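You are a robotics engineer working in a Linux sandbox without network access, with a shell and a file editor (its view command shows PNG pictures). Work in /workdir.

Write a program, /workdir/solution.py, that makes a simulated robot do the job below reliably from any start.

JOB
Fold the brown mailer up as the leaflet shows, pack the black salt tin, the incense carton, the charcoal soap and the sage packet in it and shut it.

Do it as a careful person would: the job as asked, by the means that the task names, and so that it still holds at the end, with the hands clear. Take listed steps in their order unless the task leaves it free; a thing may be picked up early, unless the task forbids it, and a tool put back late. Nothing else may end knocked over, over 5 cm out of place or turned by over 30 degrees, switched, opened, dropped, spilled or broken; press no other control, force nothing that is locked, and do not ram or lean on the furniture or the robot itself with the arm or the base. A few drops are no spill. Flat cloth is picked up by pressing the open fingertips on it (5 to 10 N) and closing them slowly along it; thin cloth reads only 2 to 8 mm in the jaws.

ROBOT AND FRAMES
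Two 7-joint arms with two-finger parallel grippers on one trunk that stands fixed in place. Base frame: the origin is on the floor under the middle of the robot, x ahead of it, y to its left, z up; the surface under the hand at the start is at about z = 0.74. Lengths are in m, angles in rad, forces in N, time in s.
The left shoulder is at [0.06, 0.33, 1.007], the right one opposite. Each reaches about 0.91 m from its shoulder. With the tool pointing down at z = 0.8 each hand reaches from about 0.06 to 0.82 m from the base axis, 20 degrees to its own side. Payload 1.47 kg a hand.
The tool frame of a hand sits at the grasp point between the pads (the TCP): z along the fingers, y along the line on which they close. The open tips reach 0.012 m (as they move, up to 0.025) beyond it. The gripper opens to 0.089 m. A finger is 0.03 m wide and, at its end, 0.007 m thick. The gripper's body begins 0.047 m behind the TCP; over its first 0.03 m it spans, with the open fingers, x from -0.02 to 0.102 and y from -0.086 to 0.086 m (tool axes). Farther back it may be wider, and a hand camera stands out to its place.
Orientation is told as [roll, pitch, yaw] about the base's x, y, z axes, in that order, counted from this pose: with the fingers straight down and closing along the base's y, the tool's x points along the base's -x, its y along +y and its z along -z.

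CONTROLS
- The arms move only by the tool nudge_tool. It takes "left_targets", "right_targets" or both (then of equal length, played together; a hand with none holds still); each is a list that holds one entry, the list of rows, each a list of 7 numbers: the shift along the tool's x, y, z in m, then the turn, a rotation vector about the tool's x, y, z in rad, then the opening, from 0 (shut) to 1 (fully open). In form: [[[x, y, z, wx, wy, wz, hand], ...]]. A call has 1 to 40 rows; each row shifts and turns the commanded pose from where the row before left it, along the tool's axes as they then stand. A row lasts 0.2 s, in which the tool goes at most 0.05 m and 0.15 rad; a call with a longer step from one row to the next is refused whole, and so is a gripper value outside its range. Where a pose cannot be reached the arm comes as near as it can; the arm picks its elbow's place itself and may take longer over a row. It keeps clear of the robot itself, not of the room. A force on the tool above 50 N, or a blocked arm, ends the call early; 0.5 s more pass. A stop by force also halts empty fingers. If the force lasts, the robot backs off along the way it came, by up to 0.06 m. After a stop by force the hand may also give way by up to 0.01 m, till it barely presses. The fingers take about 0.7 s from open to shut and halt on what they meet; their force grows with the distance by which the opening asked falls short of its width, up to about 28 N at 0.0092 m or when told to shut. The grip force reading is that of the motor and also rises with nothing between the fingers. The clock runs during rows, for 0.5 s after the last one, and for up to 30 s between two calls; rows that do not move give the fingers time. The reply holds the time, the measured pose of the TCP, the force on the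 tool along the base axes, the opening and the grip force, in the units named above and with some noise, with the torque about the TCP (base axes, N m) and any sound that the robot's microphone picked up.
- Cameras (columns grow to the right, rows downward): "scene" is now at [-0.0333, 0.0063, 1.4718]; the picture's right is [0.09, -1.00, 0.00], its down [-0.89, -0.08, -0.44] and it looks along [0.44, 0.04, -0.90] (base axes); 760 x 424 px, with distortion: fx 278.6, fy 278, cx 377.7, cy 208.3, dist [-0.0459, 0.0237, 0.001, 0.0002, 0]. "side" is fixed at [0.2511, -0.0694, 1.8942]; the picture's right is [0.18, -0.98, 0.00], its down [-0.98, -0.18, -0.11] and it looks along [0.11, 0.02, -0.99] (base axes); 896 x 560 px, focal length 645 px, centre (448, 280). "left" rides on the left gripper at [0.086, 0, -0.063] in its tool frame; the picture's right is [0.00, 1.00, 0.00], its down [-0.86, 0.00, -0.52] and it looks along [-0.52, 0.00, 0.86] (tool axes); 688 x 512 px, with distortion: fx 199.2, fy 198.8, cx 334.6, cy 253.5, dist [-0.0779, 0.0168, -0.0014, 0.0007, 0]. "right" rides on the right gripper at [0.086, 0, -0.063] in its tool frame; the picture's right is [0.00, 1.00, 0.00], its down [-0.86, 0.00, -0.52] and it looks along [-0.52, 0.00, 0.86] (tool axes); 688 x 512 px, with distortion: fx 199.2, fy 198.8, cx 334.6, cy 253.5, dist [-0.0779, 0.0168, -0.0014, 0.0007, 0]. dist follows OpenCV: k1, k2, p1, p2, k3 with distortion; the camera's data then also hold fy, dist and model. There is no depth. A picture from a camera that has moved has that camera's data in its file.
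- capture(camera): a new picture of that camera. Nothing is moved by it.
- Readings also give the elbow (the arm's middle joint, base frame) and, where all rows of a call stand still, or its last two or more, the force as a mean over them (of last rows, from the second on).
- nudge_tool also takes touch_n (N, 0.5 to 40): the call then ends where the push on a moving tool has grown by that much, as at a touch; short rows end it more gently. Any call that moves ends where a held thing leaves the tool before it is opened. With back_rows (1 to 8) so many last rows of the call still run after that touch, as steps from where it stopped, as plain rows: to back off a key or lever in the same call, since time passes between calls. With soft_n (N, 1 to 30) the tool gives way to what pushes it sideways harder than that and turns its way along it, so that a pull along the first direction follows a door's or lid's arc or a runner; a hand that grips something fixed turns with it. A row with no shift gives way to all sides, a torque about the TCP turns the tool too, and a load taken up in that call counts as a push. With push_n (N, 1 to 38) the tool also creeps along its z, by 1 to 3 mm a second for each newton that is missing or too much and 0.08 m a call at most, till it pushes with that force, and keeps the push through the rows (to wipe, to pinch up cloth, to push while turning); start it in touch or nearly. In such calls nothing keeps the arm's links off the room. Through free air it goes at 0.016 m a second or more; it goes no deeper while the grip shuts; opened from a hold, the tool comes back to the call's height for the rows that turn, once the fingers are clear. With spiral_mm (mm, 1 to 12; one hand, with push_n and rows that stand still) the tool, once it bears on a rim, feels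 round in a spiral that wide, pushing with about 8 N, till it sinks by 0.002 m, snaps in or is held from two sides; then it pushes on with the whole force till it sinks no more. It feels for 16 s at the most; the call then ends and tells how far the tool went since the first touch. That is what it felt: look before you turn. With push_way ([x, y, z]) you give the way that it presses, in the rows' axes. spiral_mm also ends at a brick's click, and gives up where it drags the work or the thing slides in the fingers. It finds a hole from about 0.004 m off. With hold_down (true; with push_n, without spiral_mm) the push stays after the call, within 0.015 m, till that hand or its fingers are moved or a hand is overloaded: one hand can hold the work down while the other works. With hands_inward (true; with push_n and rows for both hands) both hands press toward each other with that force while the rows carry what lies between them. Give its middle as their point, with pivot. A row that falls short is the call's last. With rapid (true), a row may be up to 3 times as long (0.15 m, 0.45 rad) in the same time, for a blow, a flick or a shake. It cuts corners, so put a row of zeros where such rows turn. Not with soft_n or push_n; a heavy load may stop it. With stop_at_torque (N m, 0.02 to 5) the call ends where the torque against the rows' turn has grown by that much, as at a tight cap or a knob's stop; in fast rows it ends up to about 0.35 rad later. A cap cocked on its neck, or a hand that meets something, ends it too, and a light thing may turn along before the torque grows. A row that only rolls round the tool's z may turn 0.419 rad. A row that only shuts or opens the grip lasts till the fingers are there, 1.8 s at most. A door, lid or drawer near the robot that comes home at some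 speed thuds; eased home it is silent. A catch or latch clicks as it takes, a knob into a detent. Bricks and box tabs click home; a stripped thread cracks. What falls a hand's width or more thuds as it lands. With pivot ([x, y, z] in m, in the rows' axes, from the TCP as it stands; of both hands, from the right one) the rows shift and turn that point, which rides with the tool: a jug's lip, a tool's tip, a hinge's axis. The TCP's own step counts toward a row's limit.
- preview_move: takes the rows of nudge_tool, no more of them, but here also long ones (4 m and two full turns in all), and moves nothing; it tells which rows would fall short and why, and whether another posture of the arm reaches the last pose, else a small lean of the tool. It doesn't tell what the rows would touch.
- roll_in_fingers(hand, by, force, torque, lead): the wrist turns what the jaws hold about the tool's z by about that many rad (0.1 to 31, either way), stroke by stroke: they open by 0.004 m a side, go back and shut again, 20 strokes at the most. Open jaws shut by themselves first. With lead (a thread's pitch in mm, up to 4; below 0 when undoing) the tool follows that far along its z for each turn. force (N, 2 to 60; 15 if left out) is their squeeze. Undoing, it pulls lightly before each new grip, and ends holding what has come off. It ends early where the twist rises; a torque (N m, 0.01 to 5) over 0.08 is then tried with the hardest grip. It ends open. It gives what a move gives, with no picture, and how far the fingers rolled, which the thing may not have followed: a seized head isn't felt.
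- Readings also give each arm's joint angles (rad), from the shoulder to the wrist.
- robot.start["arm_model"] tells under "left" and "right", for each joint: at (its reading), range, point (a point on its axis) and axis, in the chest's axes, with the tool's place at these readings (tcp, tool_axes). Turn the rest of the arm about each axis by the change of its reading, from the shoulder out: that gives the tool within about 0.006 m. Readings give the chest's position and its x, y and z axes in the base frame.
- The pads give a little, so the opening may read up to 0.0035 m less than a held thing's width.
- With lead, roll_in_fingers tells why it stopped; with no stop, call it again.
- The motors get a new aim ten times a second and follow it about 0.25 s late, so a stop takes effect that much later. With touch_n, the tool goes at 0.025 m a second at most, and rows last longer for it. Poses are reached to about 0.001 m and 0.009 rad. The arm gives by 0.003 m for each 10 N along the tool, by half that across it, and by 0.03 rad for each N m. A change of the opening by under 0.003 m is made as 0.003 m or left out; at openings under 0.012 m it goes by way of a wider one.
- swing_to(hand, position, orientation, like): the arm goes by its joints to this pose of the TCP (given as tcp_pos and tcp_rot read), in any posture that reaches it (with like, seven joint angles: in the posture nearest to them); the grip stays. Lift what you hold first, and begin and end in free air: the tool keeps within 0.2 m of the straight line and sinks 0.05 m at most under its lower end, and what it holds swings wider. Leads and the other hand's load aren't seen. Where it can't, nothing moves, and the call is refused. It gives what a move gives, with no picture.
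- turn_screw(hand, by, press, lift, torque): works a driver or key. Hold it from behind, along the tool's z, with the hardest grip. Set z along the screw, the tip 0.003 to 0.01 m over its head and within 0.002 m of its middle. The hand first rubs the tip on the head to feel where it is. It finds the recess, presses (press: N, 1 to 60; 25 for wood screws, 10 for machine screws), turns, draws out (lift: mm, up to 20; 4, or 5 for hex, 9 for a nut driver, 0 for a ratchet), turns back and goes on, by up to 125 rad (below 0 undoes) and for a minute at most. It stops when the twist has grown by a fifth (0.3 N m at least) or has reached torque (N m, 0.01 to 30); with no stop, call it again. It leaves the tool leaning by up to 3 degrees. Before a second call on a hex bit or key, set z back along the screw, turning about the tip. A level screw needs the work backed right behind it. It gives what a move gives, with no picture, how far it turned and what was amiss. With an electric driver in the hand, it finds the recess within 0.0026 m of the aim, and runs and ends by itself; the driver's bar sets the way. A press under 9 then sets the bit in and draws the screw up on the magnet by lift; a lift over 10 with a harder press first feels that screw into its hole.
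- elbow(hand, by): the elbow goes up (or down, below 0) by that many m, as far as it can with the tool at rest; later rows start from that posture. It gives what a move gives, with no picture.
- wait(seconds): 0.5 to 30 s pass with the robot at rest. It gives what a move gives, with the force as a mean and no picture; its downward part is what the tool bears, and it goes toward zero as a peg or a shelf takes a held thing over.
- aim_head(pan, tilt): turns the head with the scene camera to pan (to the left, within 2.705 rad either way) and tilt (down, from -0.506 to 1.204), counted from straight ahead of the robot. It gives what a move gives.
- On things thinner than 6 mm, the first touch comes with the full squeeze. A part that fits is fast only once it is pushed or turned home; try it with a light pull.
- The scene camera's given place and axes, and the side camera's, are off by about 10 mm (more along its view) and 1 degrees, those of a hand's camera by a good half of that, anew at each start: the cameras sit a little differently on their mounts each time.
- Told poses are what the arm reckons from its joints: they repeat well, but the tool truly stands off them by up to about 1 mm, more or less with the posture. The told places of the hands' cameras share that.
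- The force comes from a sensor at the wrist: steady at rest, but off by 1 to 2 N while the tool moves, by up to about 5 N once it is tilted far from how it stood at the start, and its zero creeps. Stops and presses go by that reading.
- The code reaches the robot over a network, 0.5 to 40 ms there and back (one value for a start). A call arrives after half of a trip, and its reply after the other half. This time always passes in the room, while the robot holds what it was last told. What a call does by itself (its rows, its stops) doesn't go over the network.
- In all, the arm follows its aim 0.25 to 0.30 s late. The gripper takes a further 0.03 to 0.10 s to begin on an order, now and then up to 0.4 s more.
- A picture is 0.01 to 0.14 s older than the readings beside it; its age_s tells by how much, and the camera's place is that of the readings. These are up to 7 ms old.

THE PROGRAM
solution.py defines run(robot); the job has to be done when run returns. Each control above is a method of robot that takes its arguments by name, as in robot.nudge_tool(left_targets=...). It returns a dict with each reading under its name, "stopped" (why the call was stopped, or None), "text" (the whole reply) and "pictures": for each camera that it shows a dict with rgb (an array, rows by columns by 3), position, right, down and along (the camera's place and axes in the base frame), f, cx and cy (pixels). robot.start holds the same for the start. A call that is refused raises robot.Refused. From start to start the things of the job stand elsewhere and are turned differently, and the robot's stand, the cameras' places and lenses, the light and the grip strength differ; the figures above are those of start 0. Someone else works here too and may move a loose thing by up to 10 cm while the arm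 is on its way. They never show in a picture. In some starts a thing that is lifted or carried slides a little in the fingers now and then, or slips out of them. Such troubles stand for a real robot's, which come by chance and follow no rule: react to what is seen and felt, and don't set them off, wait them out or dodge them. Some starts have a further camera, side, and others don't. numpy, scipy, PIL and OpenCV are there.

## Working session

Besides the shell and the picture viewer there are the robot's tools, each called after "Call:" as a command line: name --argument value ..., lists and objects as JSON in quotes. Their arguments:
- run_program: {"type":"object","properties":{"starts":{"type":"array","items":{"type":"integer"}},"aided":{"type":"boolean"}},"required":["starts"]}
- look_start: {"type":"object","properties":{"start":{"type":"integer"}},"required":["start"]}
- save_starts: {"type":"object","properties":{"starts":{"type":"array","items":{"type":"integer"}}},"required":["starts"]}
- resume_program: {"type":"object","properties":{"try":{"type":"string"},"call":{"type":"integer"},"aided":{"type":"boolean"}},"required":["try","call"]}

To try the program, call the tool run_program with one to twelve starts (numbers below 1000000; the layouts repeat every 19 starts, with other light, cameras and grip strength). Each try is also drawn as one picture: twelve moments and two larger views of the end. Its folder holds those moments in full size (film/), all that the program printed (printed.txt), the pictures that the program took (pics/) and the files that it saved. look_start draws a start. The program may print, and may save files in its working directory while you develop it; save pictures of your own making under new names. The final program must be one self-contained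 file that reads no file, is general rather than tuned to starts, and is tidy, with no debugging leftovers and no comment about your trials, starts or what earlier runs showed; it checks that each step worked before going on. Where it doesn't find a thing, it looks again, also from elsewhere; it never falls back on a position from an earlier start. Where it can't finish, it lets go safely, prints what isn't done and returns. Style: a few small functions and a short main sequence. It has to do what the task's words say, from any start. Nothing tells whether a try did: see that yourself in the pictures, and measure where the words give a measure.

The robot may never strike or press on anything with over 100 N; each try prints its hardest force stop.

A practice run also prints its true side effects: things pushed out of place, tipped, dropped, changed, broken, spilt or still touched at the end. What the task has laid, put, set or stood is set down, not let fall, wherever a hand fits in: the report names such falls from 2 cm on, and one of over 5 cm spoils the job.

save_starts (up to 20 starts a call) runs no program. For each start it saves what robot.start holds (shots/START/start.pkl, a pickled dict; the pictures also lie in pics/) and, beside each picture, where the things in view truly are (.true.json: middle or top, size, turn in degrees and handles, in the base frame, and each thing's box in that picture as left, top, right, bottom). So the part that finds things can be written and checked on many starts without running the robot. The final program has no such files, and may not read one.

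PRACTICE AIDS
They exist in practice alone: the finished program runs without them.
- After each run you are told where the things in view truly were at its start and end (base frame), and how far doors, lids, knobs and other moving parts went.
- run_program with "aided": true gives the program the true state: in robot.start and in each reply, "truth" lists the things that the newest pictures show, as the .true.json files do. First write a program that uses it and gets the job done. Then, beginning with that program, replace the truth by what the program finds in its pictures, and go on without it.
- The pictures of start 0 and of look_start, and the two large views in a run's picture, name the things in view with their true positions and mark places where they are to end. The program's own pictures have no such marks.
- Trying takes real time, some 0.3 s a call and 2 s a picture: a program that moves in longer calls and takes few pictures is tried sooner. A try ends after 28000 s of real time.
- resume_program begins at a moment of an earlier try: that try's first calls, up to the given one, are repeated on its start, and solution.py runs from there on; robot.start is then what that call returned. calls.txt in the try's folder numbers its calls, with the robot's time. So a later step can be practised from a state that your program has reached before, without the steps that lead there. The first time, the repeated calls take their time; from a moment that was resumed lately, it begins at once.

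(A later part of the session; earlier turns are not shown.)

```bash
cd /workdir; ls dev runs | head -120
```

```text
dev:
box.py
core.py
dbg.py
e1.py
e10.py
e11.py
e12.py
e13.py
e14.py
e15.py
e16.py
e17.py
e18.py
e19.py
e2.py
e20.py
e21.py
e3.py
e4.py
e5.py
e6.py
e7.py
e8.py
e9.py
fold.py
frame.py
jl.py
kin.py
last.sh
lib0.py
log.sh
mk.sh
mont.py
pack.py
py
shut.py
simik.py
vis.py

runs:
002_start0
003_start0
004_start0
005_start0
006_start0
007_start0
008_start0
009_start0
010_start0
011_start0
012_start0
013_start0
014_start17
015_start0
016_start0
017_start0
018_start0
019_start0
020_start0
021_start0
022_start0
023_start0
024_start0
025_start0
026_start0
027_start0
028_start0
029_start0
030_start9
031_start9
032_start9
033_start9
034_start9
035_start9
036_start9
037_start9
038_start9
039_start9
040_start9
041_start9
042_start9
043_start9
```

```bash
cd /workdir/dev; cat core.py frame.py dbg.py
```

```text
import numpy as np, cv2
from scipy.spatial.transform import Rotation

HANDS = ('left', 'right')
SIDE = {'left': 1, 'right': -1}
DOWN = np.diag([-1., 1., -1.])      # tool axes with the fingers straight down
FULL = 0.0888                       # widest opening


def vec(*v):
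    return np.array(v, float)


def rot(axis, deg):
    return Rotation.from_euler(axis, deg, degrees=True).as_matrix()


def rotvec(R):
    return Rotation.from_matrix(R).as_rotvec()


def turned(v):
    return Rotation.from_rotvec(v).as_matrix()


def reach(gap):
    """How far the fingertips stand beyond the TCP at this opening."""
    return np.sqrt(.055 ** 2 - (gap / 2 - .0089) ** 2) - .0299


class Arm:
    """Kinematics of one arm, from the robot's own model."""

    def __init__(self, model, chest):
        self.at, self.range = np.array(model['at']), np.array(model['range'])
        self.points = np.array(model['point']) + chest
        self.axes = np.array(model['axis']) / np.linalg.norm(model['axis'], axis=1)[:, None]
        self.tcp = np.array(model['tcp']) + chest
        self.R = Rotation.from_matrix(np.array(model['tool_axes']).T).as_matrix()

    def forward(self, q):
        R, t, points, axes = np.eye(3), np.zeros(3), [], []
        for point, axis, Q in zip(self.points, self.axes, turned(self.axes * (q - self.at)[:, None])):
            points.append(R @ point + t)
            axes.append(R @ axis)
            t, R = t + R @ (point - Q @ point), R @ Q
        p, points, axes = R @ self.tcp + t, np.array(points), np.array(axes)
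        return p, R @ self.R, np.vstack([np.cross(axes, p - points).T, axes.T]), points

    def solve(self, p, R, flare=0.):
        """Joint angles for a pose, with the elbow up and this far (m) to the left of the arm's upright plane."""
        out = p - R[:, 2] * .2 - self.points[0]
        across = vec(-out[1], out[0], 0) / np.hypot(*out[:2])
        q = vec(np.arctan2(out[1], out[0]) * self.axes[0][2], 0, 0, 2.2, 0, 1, 0)
        q[6] = rotvec(self.forward(q)[1].T @ R)[2] * np.sign(self.axes[6] @ self.R[:, 2])
        for _ in range(100):
            a, B, J, points = self.forward(q)
            err = np.r_[p - a, .3 * rotvec(R @ B.T), flare - (points[3] - points[0]) @ across]
            elbow = np.cross(J[3:].T, points[3] - points) @ across * (np.arange(7) < 3)
            J = np.vstack([J[:3], .3 * J[3:], elbow])
            if np.abs(err).max() < 1e-4:
                break
            step = J.T @ np.linalg.solve(J @ J.T + 2e-4 * np.eye(7), err)
            q += step * min(1, .4 / np.abs(step).max())
        q[[4, 6]] = (q[[4, 6]] + np.pi) % (2 * np.pi) - np.pi
        return q


class Hands:
    """Both hands, moved by absolute poses (position, axes, opening) in the base frame."""

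    def __init__(self, robot):
        self.robot, self.now = robot, robot.start
        chest = np.array(robot.start['chest position'])
        self.arm = {h: Arm(robot.start['arm_model'][h], chest) for h in HANDS}
        self.aim = {h: self.pose(h) for h in HANDS}
        self.gap = {h: self.now[h + '_opening'] for h in HANDS}
        self.clicks = 0

    def pose(self, hand):
        R = Rotation.from_euler('xyz', self.now[hand + '_tcp_rot']).as_matrix() @ DOWN
        return np.array(self.now[hand + '_tcp_pos']), R

    def force(self, hand):
        return np.array(self.now[hand + '_force'])

    def rows(self, hand, way, step, turn):
        (p, R), gap, out = self.aim[hand], self.gap[hand], []
        for q, Q, g in way:
            spin = rotvec(R.T @ Q)
            n = int(max(1, np.ceil(np.linalg.norm(q - p) / step - 1e-6), np.ceil(np.linalg.norm(spin) / turn)))
            out += [(p + (q - p) * t, R @ turned(spin * t), gap + (g - gap) * t) for t in np.arange(1, n + 1) / n]
            p, R, gap = q, Q, g
        return out

    def go(self, step=.04, turn=.13, left=None, right=None, **options):
        """Lead one or both hands through lists of poses; True if the call was stopped early."""
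        ways = {h: self.rows(h, w, step, turn) for h, w in zip(HANDS, (left, right)) if w}
        count = max(map(len, ways.values()))
        for first in range(0, count, 40):
            targets = {}
            for hand, way in ways.items():
                (p, R), rows = self.aim[hand], []
                for q, Q, gap in (way + way[-1:] * (count - len(way)))[first:first + 40]:
                    rows.append([*(R.T @ (q - p)), *rotvec(R.T @ Q), np.clip(gap / FULL, 0, 1)])
                    p, R = q, Q
                self.aim[hand], self.gap[hand] = (p, R), gap
                targets[hand + '_targets'] = [np.array(rows).tolist()]
            self.now = self.robot.nudge_tool(**targets, **options)
            self.clicks += str(self.now.get('heard')).count('click')
            if self.now['stopped'] or 'push_n' in options:
                self.aim.update({h: self.pose(h) for h in ways})
            if self.now['stopped']:
                return True
        return False

    def move(self, hand, way, **options):
        return self.go(**{hand: way}, **options)

    def here(self, hand, shift=(0, 0, 0), gap=None):
        p, R = self.aim[hand]
        return p + shift, R, self.gap[hand] if gap is None else gap

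    def swing(self, hand, pose, flare=0.):
        """Go by the joints to a pose in free air, in the elbow-up posture."""
        p, R, gap = pose
        self.now = self.robot.swing_to(hand=hand, position=p.tolist(), like=self.arm[hand].solve(p, R, flare * SIDE[hand]).tolist(),
                                       orientation=Rotation.from_matrix(R @ DOWN).as_euler('xyz').tolist())
        self.aim[hand] = self.pose(hand) if self.now['stopped'] else (p, R)

    def touch(self, hand, shift, force=3, step=.04):
        return self.move(hand, [self.here(hand, shift)], touch_n=force, step=step)

    def settle(self, hand, pose):
        """Go to a pose in free air and take up any difference between the robot's aim and ours."""
        self.move(hand, [pose])
        self.aim[hand] = self.pose(hand)
        self.move(hand, [pose])

    def hold_down(self, hand, force=20):
        """Press on what lies just under the fingertips, without pushing it aside, and keep pressing."""
        self.touch(hand, (0, 0, -.03))
        down = dict(push_way=(self.aim[hand][1].T @ vec(0, 0, -1)).tolist(), hold_down=True)
        for share in (.5, 1, 1):
            ease = self.force(hand) * vec(1, 1, 0) * (2 if share == 1 and self.force(hand)[2] < .7 * force else 1) * .0005
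            self.move(hand, [self.here(hand, ease)] * 5, push_n=force * share, **down)


class Frame:
    """The mailer's frame: origin on the table under the middle of its floor, u toward the lid, v left."""

    def __init__(self, origin, yaw):
        self.origin, self.yaw, self.R = np.array(origin, float), yaw, rot('z', yaw)

    def point(self, u, v, z):
        return self.origin + self.R @ vec(u, v, z)

    def pose(self, at, yaw=0, lean=(0, 0), gap=0., finger=0):
        """The pose that puts a fingertip (-1, 1, or 0 for between them) at a point; the wrist leans toward u, v."""
        R = self.R @ turned(np.radians([-lean[1], lean[0], 0])) @ rot('z', yaw) @ DOWN
        return self.point(*at) - R @ vec(0, finger * gap / 2, reach(gap)), R, gap

    def tip(self, pose, gap, finger=0):
        return self.R.T @ (pose[0] + pose[1] @ vec(0, finger * gap / 2, reach(gap)) - self.origin)


class Crease:
    """A level crease of the mailer, worked by the outer finger of a hand that closes across it."""

    def __init__(self, frame, at, out, yaw):
        self.frame, self.at, self.out, self.yaw = frame, vec(*at), vec(*out), yaw
        self.finger = np.sign(rot('z', yaw)[:2, 1] @ self.out)

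    def place(self, d, z, lean=3, gap=FULL):
        return self.frame.pose((*(self.at + self.out * d), z), self.yaw, self.out * lean, gap, self.finger)

    def arc(self, r, deg, lean=3, gap=FULL, z=0.):
        return self.place(r * np.cos(np.radians(deg)), z + r * np.sin(np.radians(deg)), lean, gap)

    def tip(self, pose, gap=FULL):
        p = self.frame.tip(pose, gap, self.finger)
        return (p[:2] - self.at) @ self.out, p[2]

import json, time
np.set_printoptions(suppress=True, precision=4, linewidth=200)
_joints = open('joints.txt', 'w')
_log = open('log.txt', 'w')
def print(*a):
    _log.write(' '.join(str(x) for x in a) + '\n'); _log.flush()
def st(b, h, tag=''):
    r = b.now
    extra = r['text'].split('chest axes')[1].split('\n')[1:]
    extra = [e[:110] for e in extra if not e.startswith(('head pan', 'stops so')) and 'changed by as much' not in e]
    print(tag, h[0], np.array(r[h + '_tcp_pos']), 'err', np.round(1000*(np.array(r[h + '_tcp_pos'])-b.aim[h][0]),1), 'F', r[h + '_force'], 'op', r[h + '_opening'], 'ely', r[h + '_elbow'][1], 'j7', r[h+"_joint angles"][6])
TH = {}
def ang(b, cams=('side', 'scene'), tag=''):
    th = {}
    for c in cams:
        r = b.robot.capture(camera=c)
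        for t in r.get('truth') or []: th[t['name']] = t
    TH.update(th)
    short = lambda n: ''.join(w[0] for w in n.replace('brown mailer ', '').split())
    m = th.get('brown mailer', {})
    for w, e in (('back', 'back'), ('front', 'front')):
        for s in ('left', 'right'):
            t = th.get('brown mailer %s %s ear' % (s, e))
            if t and 'brown mailer %s wall' % w not in th and abs(t['axis'][2]) > .01:
                a = np.array(t['axis']) * np.sign(t['axis'][2])
                th['brown mailer %s wall' % w] = {'now': round(np.degrees(np.arctan2(a[2], a[0] * (1 if w == 'back' else -1))), 1)}
    print(tag, 'M', m.get('centre'), m.get('yaw'), m.get('tilt'), ' '.join('%s=%g' % (short(n), t['now']) for n, t in sorted(th.items()) if abs(t.get('now', 0)) > .25))
    return th
def true_frame(b):
    th = ang(b, ('side', 'scene'), 'frame')
    m = th['brown mailer']
    return Frame((m['centre'][0], m['centre'][1], .74), m['yaw'] + 90)
class Loud:
    def __init__(self, robot):
        self.robot, self.start, self.n = robot, robot.start, 0
    def __getattr__(self, name):
        def call(**k):
            self.n += 1
            r = getattr(self.robot, name)(**k)
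            if name != 'capture' and 'chest axes' in r['text']:
                _joints.write(json.dumps({'n': self.n, 'call': name, **{k: v for k, v in r.items() if k.startswith(('left', 'right', 'time'))}}) + '\n'); _joints.flush()
                for e in r['text'].split('chest axes')[1].split('\n')[1:]:
                    if not e.startswith(('head pan', 'stops so')) and 'changed by as much' not in e: print('  #%d %s: %s' % (self.n, name[:5], e[:260]))
            return r
        return call
_go = Hands.go
def _loud_go(self, *a, **k):
    r = _go(self, *a, **k)
    if r and 'limit' in self.now['stopped']: raise RuntimeError(self.now['stopped'])
    for h in HANDS:
        if k.get(h):
            e = 1000 * (self.pose(h)[0] - self.aim[h][0])
            if np.abs(e).max() > 6 and np.abs(self.force(h)).max() < 3: print('  SHORT', h, self.pose(h)[0], np.round(e, 1), self.now[h + '_joint angles'], self.now['stopped'])
    return r
Hands.go = _loud_go
```

```bash
cd /workdir/dev; cat fold.py pack.py shut.py e21.py e20.py
```

```text
OUT = {'left': -90, 'right': 90}    # yaw at which a hand closes along u with its camera outward
OTHER = {'left': 'right', 'right': 'left'}


def rise(b, hand, to):
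    """Straight up till the TCP is at this height."""
    for _ in range(3):
        lack = to - b.pose(hand)[0][2]
        if lack > .005:
            b.move(hand, [b.here(hand, (0, 0, lack))])
            b.aim[hand] = b.pose(hand)


def home(b, hand, M, yaw=None, over=.12):
    """Take a hand up and out to its own side, and set its posture afresh."""
    rise(b, hand, M.origin[2] + over)
    p, R, gap = M.pose((-.03, SIDE[hand] * .26, .2), OUT[hand] if yaw is None else yaw, (0, 0), b.gap[hand])
    if abs(b.now[hand + '_joint angles'][6]) > 2:
        rise(b, hand, p[2])
    else:
        b.move(hand, [(p, b.aim[hand][1], gap)])
    b.swing(hand, (p, R, gap))


def hold(b, hand, M, u, v, lean=(0, 0), gap=0., force=35, over=.05, yaw=None):
    at = lambda z: M.pose((u, v, z), OUT[hand] if yaw is None else yaw, lean, gap)
    b.move(hand, [at(over)])
    b.settle(hand, at(.025))
    b.move(hand, [at(.012)])
    b.hold_down(hand, force)


def pry_once(b, hand, c, length, top, push, gap=.04):
    """Press a pad on the edge of a flat flap and lift it by friction; True if it held."""
    lean = np.degrees(.0042 / gap)
    b.move(hand, [c.place(length + .01, .04, lean, gap)])
    b.settle(hand, c.place(length + .01, .008, lean, gap))
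    b.touch(hand, (0, 0, -.02))
    z = c.tip(b.pose(hand), gap)[1]
    out, r, dz = c.frame.R @ np.r_[c.out, 0], length, 0
    for _ in range(8):
        b.move(hand, [c.place(r, z + dz, lean, gap)] * 3, step=.004)
        F, h = b.force(hand), c.tip(b.pose(hand), gap)[1] - z
        print('load', F, np.array(c.tip(b.pose(hand), gap)))
        if abs(push - F @ out) < .15 * push and h < .0004:
            break
        r -= np.clip(push - F @ out, -5, 5) * .0007
        dz -= h if h > .0002 else -.0003 * max(0, F[2] - 1)
    for t in np.linspace(0, top, int(top / 6) + 1)[1:]:
        b.move(hand, [c.arc(r, t, lean, gap, z + dz)] * 3, step=.004)
        along = out * np.cos(np.radians(t)) + vec(0, 0, np.sin(np.radians(t)))
        N = b.force(hand) @ along
        ang(b, (hand,), 't %.1f N %.1f F %s' % (t, N, b.force(hand)))
        if N < .25 * push:
            break
        r -= np.clip(push - N, -2, 2) * .0007
    b.move(hand, [c.arc(r + .002, t * .6, lean, gap, z + dz), c.arc(length + .012, t / 3, lean, gap, z)], step=.005)
    ang(b, (hand,), 'free')
    return N >= .25 * push


def pry(b, hand, c, length, top, push):
    for _ in range(4):
        if pry_once(b, hand, c, length, top, push):
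            return
    raise RuntimeError('pry')


def sweep(c, table, first, last, gap=FULL, z=.001):
    """Poses along a table of (angle, radius, lean) about a crease."""
    a, r, lean = np.array(table).T
    return [c.arc(np.interp(t, a, r), t, np.interp(t, a, lean), gap, z) for t in np.linspace(first, last, int(abs(last - first) / 5) + 1)]


def front_wall(b, M):
    hold(b, 'right', M, .018, -.045, (20, 0)); st(b, 'right'); M = true_frame(b)
    pry(b, 'left', Crease(M, (-.0563, -.03), (-1, 0), -90), .0632, 40, 11.5); st(b, 'left')
    M = true_frame(b)
    c = Crease(M, (-.0563, .068), (-1, 0), -90)
    b.move('left', [c.place(.08, .02, 12)]); b.settle('left', c.place(.075, .004, 12))
    table = [(0, .057, 12), (20, .054, 12), (45, .048, 12), (70, .045, 12), (160, .045, 12)]
    b.move('left', sweep(c, table, 0, 0, z=.003), step=.005)
    b.move('left', sweep(c, table, 0, 146, z=.003) + sweep(c, table, 146, 146, z=.003) * 15, step=.01); st(b, 'left'); ang(b, ('right', 'left'), 'top')
    b.move('left', sweep(c, table, 146, 65, z=.003), step=.01); ang(b, ('right', 'left'), 'free')
    home(b, 'left', M)


def back_wall(b, M):
    rise(b, 'right', .79)
    hold(b, 'right', M, .15, -.005, (-15, 0)); st(b, 'right'); M = true_frame(b)
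    b.move('left', [M.pose((.27, .13, .08), -90, (0, 0), .04)])
    pry(b, 'left', Crease(M, (.229, .025), (1, 0), -90), .056, 32, 11.5); st(b, 'left')
    rise(b, 'right', .79)
    b.move('right', [M.pose((.09, -.02, .04), 90, (0, 0), .05), M.pose((.02, -.12, .04), 90, (0, -8), .05)])
    hold(b, 'right', M, 0, -.19, (0, -8), .05, over=.04); M = true_frame(b)
    c = Crease(M, (.0563, 0), (1, 0), -90)
    b.move('left', [c.place(.24, .03, 6)]); b.settle('left', c.place(.24, .002, 6))
    table = [(0, .224, 6), (10, .222, 8), (30, .218, 15), (50, .213, 15), (80, .201, 12), (110, .199, 5), (180, .199, 5)]
    b.move('left', sweep(c, table, 0, 0), step=.005)
    b.move('left', sweep(c, table, 0, 149) + sweep(c, table, 149, 149) * 25, step=.02); ang(b, ('right', 'left', 'side'), 'top')
    b.move('left', sweep(c, table, 149, 72), step=.02); ang(b, ('right', 'left', 'side'), 'free')
    home(b, 'left', M, over=.28)


def back_ear(b, hand, M):
    """Reach in from the side, under the lid's wing, and draw the ear round with the far finger."""
    s = SIDE[hand]
    way = [M.pose((u, s * v, z), OUT[hand], (back, s * out), .025, s) for u, v, z, back, out in (
        (.07, .2, .1, -12, 35), (.086, .175, .045, -12, 35), (.086, .135, .021, -12, 35), (.056, .135, .021, -12, 35), (.04, .13, .02, -12, 32),
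        (.028, .118, .019, -10, 20), (.022, .102, .017, -10, 8), (.021, .088, .016, -10, 0), (.023, .077, .016, -10, -3), (.0305, .069, .016, -10, -3))]
    b.move(hand, way[:1])
    b.settle(hand, way[1])
    b.move(hand, way[2:] + way[-1:] * 12, step=.008); ang(b, ('left', 'right', 'side'), 'max')
    b.move(hand, way[-2:-6:-1], step=.008); ang(b, ('left', 'right', 'side'), 'free')
    b.move(hand, [M.pose((.02, s * .15, .03), OUT[hand], (-10, s * 20), .025, s), M.pose((0, s * .18, .1), OUT[hand], (-5, s * 10), .025, s)])
    home(b, hand, M)


def front_ear(b, hand, M):
    """Push the ear round with shut fingers, low down so that the wall isn't tipped over."""
    s = SIDE[hand]

    def at(deg, z=.011):
        r, a = np.interp(deg, (-40, 0), (.05, .04)), np.radians(deg)
        return M.pose((r * np.sin(a) - .063, s * (.0898 + r * np.cos(a)), z), s * 10,
                      (np.interp(deg, (30, 70), (-8, 0)), s * np.interp(deg, (0, 45), (0, 12))))

    b.swing(hand, at(-40, .18))
    b.settle(hand, at(-40, .07))
    b.move(hand, [at(t) for t in [*range(-40, 121, 8), *[121] * 12]], step=.012); ang(b, ('left', 'right', 'side'), 'max')
    b.move(hand, [at(t) for t in range(115, 30, -8)], step=.012); ang(b, ('left', 'right', 'side'), 'free')
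    home(b, hand, M)


def side_up(b, hand, M):
    s = SIDE[hand]
    b.swing(hand, M.pose((-.02, s * .26, .17), 180, (0, 0), .04))
    pry(b, hand, Crease(M, (-.012, s * .1564), (0, s), 180), .0693, 55, 6); st(b, hand)
    at = lambda d, z: M.pose((-.025, s * (.0932 + d), z), 180, (np.interp(d, (0, .1), (-8, 0)), s * 12))
    b.move(hand, [at(.16, .03)]); b.settle(hand, at(.142, .004))
    way = [at(d, z) for d, z in ((.128, .004), (.122, .013), (.114, .024), (.1, .04), (.08, .06), (.055, .08), (.03, .092), (.005, .098), (-.02, .097))]
    b.move(hand, way + way[-1:] * 10, step=.008); ang(b, (hand, OTHER[hand], 'side'), b.force(hand))
    b.move(hand, [at(d, z) for d, z in ((.005, .098), (.05, .085), (.12, .06), (.13, .16))], step=.01); ang(b, (hand, OTHER[hand], 'side'), 'free')


def hold_floor(b, hand, M):
    s = SIDE[hand]
    home(b, hand, M, s * 40, over=.17)
    b.move(hand, [M.pose((-.01, s * .05, .17))])
    hold(b, hand, M, -.003, s * .03, over=.1, yaw=0)


def roll_in(b, hand, M):
    s = SIDE[hand]
    at = lambda d, z, gap, yaw=0: M.pose((-.008, s * (.0932 + d), z), s * yaw, (0, 0), gap, -s)
    b.swing(hand, at(.135, .18, .03, 40))
    b.settle(hand, at(.135, .06, .03, 40))
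    b.move(hand, [at(.08, .082, .03, 30), at(.04, .102, .035, 15)], step=.01)
    way = [at(d, z, gap) for d, z, gap in ((.01, .112, .04), (-.015, .112, .04), (-.03, .104, .045), (-.038, .09, .045), (-.038, .076, .045), (-.036, .062, .044),
                                           (-.036, .05, .04), (-.036, .037, .039), (-.032, .022, .035), (-.027, .011, .03))]
    b.move(hand, way, step=.004); ang(b, ('left', 'right', 'side'), b.force(hand))
    print('calls', b.robot.n)
    lock(b, hand, M)


def lock(b, hand, M):
    s = SIDE[hand]
    at = lambda d, z, gap, yaw=0: M.pose((-.008, s * (.0932 + d), z), s * yaw, (0, 0), gap, -s)
    b.clicks = 0
    b.move(hand, [at(.0015 - g, .008 + .15 * g, g) for g in np.arange(.026, .008, -.001)]); ang(b, ('left', 'right', 'side'), '%s %s %s' % (b.force(hand), b.now[hand + '_opening'], b.now[hand + '_gripper_force']))
    b.move(hand, [at(-.008, .009, .008)] * 4 + [at(-.0115, .009, .016), at(-.0185, .009, .03)] * 1 + [at(-.0185, .009, .03)] * 3); ang(b, ('left', 'right', 'side'), '%s %s %s' % (b.force(hand), b.now[hand + '_opening'], b.now[hand + '_gripper_force']))
    rise(b, hand, M.origin[2] + .11)
    b.settle(hand, at(-.004, .08, 0))
    b.hold_down(hand, 20); ang(b, ('left', 'right', 'side'), '%s %s %s' % (M.tip(b.pose(hand), 0), b.force(hand), b.clicks))


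def hold_ears(b, hand, M, push=11):
    """Draw the front and back walls upright by the slanted ends of the ears on this side, and keep them so."""
    def at(deg, dz, v=.091):
        a = np.radians(deg)
        return M.pose((0, SIDE[hand] * v, .0665 * np.cos(a) + dz), OUT[hand], (-2, 0), 2 * (.0503 - .0665 * np.sin(a)))

    b.move(hand, [at(18, .1, .07), at(18, .03, .07), at(18, .02)])
    b.settle(hand, at(18, .014))
    b.touch(hand, (0, 0, -.025), 3)
    dz = b.pose(hand)[0][2] - at(18, 0)[0][2]; st(b, hand, dz)
    for t in (18, 18, 22, 26, 30, 34, 38, 41):
        dz -= np.clip(push - b.force(hand)[2], -5, 6) * .0004
        b.move(hand, [at(t, dz)] * 3); ang(b, ('left', 'right', 'side'), '%s %.4f %s %s' % (t, dz, b.force(hand), b.now[hand + '_opening']))
    b.move(hand, [b.here(hand)] * 6, push_n=14, hold_down=True); ang(b, ('left', 'right', 'side'), '%s %s' % (b.force(hand), b.now[hand + '_opening']))


GOODS = {   # hand, width in the jaws, place in the box, how far in front of its middle it is held, lean of the hand
    'incense carton': ('left', .036, (.016, .031), .012, -8),
    'charcoal soap': ('right', .038, (.018, -.031), .012, -9),
    'sage packet': ('right', .072, (-.031, 0), 0, 0),
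    'black salt tin': ('left', .049, (.016, 0), 0, -15)}
GRIP = .011     # height of the fingertips over a thing's foot


def pick(b, name, T):
    hand, width, _, ahead, lean = GOODS[name]
    s = SIDE[hand]
    T = Frame(T.origin, s * (30 + (s * T.yaw - 30) % 180))
    at = lambda z, gap: T.pose((-ahead, 0, z), 0, (lean, 0), gap)
    wide = min(width + .03, FULL)
    b.swing(hand, at(.2, wide))
    b.settle(hand, at(.05, wide))
    b.move(hand, [at(GRIP, wide)], step=.015)
    b.move(hand, [at(GRIP, width + .004)] + [at(GRIP, width - .003)] * 5); st(b, hand, b.now[hand + '_gripper_force'])
    b.move(hand, [at(.11, width - .003)], step=.02); st(b, hand, b.now[hand + '_gripper_force'])
    return T.yaw


def put(b, name, M, yaw):
    hand, width, (u, v), ahead, lean = GOODS[name]
    s, gap = SIDE[hand], b.gap[hand]
    at = lambda z, gap=gap: M.pose((u - ahead, v, z), 0, (lean, 0), gap)
    b.move(hand, [M.pose((-.04, s * .24, .11), y, (0, 0), gap) for y in (yaw - M.yaw, (yaw + s * 30) / 2, s * 30)] + [M.pose((-.025, s * .08, .1), 0, (lean, 0), gap), at(.09)], step=.03)
    b.move(hand, [at(GRIP + .011)], step=.02)
    b.touch(hand, (0, 0, -.008), 2, step=.002); st(b, hand, M.tip(b.pose(hand), width))
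    b.move(hand, [b.here(hand, gap=width + .005)] * 4)
    b.move(hand, [at(.035, width + .005), at(.09, width + .005)], step=.01)


def spread(b, hand, M):
    at = lambda z, gap: M.pose((.016, 0, z), 0, (-14, 0), gap)
    b.move(hand, [at(.05, 0)] * 4)
    b.move(hand, [at(.013, g) for g in (0, *np.arange(.004, .063, .004), .062, .062, .062, .055)] + [at(.09, .05)], step=.01)


def pack(b, name, M, T):
    hand = GOODS[name][0]
    put(b, name, M, pick(b, name, T))
    if name == 'charcoal soap':
        spread(b, hand, M)
    b.move(hand, [M.pose((-.03, 0, .11), 0, (-8, 0), b.gap[hand])])
    home(b, hand, M, SIDE[hand] * 40)


def wing_pose(M, s, deg, z=.126):
    a = np.radians(deg)
    r = np.interp(deg, (0, 20, 55, 90, 120), (.047, .047, .032, .030, .036))
    return M.pose((.0563 - r * np.sin(a), s * (.082 + r * np.cos(a)), z), s * np.interp(deg, (30, 100), (35, 5)),
                  (np.interp(deg, (10, 130), (0, -22)), s * np.interp(deg, (40, 100), (18, 0))))


def fold_wing(b, hand, M, last=150):
    s = SIDE[hand]
    at = lambda deg, z=.13: wing_pose(M, s, deg, z)
    b.move(hand, [at(-40, .2)])
    b.settle(hand, at(-40))
    for a, e in ((-40, 0), (0, 20), (20, 40), (40, 55), (55, 70), (70, 90), (90, 110), (110, 130), (130, 140), (140, last)):
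        b.move(hand, [at(t) for t in np.linspace(a, e, 6)] + [at(e)] * (12 if e >= 130 else 0), step=.012, touch_n=14) and 1 / 0; ang(b, ('left', 'right', 'side'), '%s %s' % (e, b.force(hand)))
        if e >= 130:
            b.move(hand, [at(t) for t in np.linspace(e, 45, 10)], step=.012); ang(b, ('left', 'right', 'side'), 'free')
            if e < last: b.move(hand, [at(t) for t in np.linspace(45, e, 10)], step=.012)
    b.move(hand, [at(45, .2)])
    home(b, hand, M, s * 40)


def hold_wall(b, hand, M, force=35):
    at = lambda z: M.pose((-.02, SIDE[hand] * .09, z), SIDE[hand] * 5)
    b.move(hand, [at(.12)])
    b.settle(hand, at(.08))
    b.hold_down(hand, force)
def run(robot):
    b = Hands(Loud(robot))
    for h in HANDS:
        hold_wall(b, OTHER[h], true_frame(b))
        fold_wing(b, h, true_frame(b), 148)
        home(b, OTHER[h], true_frame(b), -SIDE[h] * 40)
        print('calls', b.robot.n)
def run(robot):
    b = Hands(Loud(robot))
    for name in GOODS:
        M = true_frame(b); t = TH[name]
        pack(b, name, M, Frame((*t['centre'][:2], .74), t['yaw'] + (90 if name == 'sage packet' else 0)))
        M = true_frame(b)
        print({n[-4:]: (np.round(M.R.T @ (np.array(TH[n]['centre']) - M.origin), 3).tolist(), TH[n]['yaw'] - M.yaw) for n in GOODS})
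    print('calls', b.robot.n)
```

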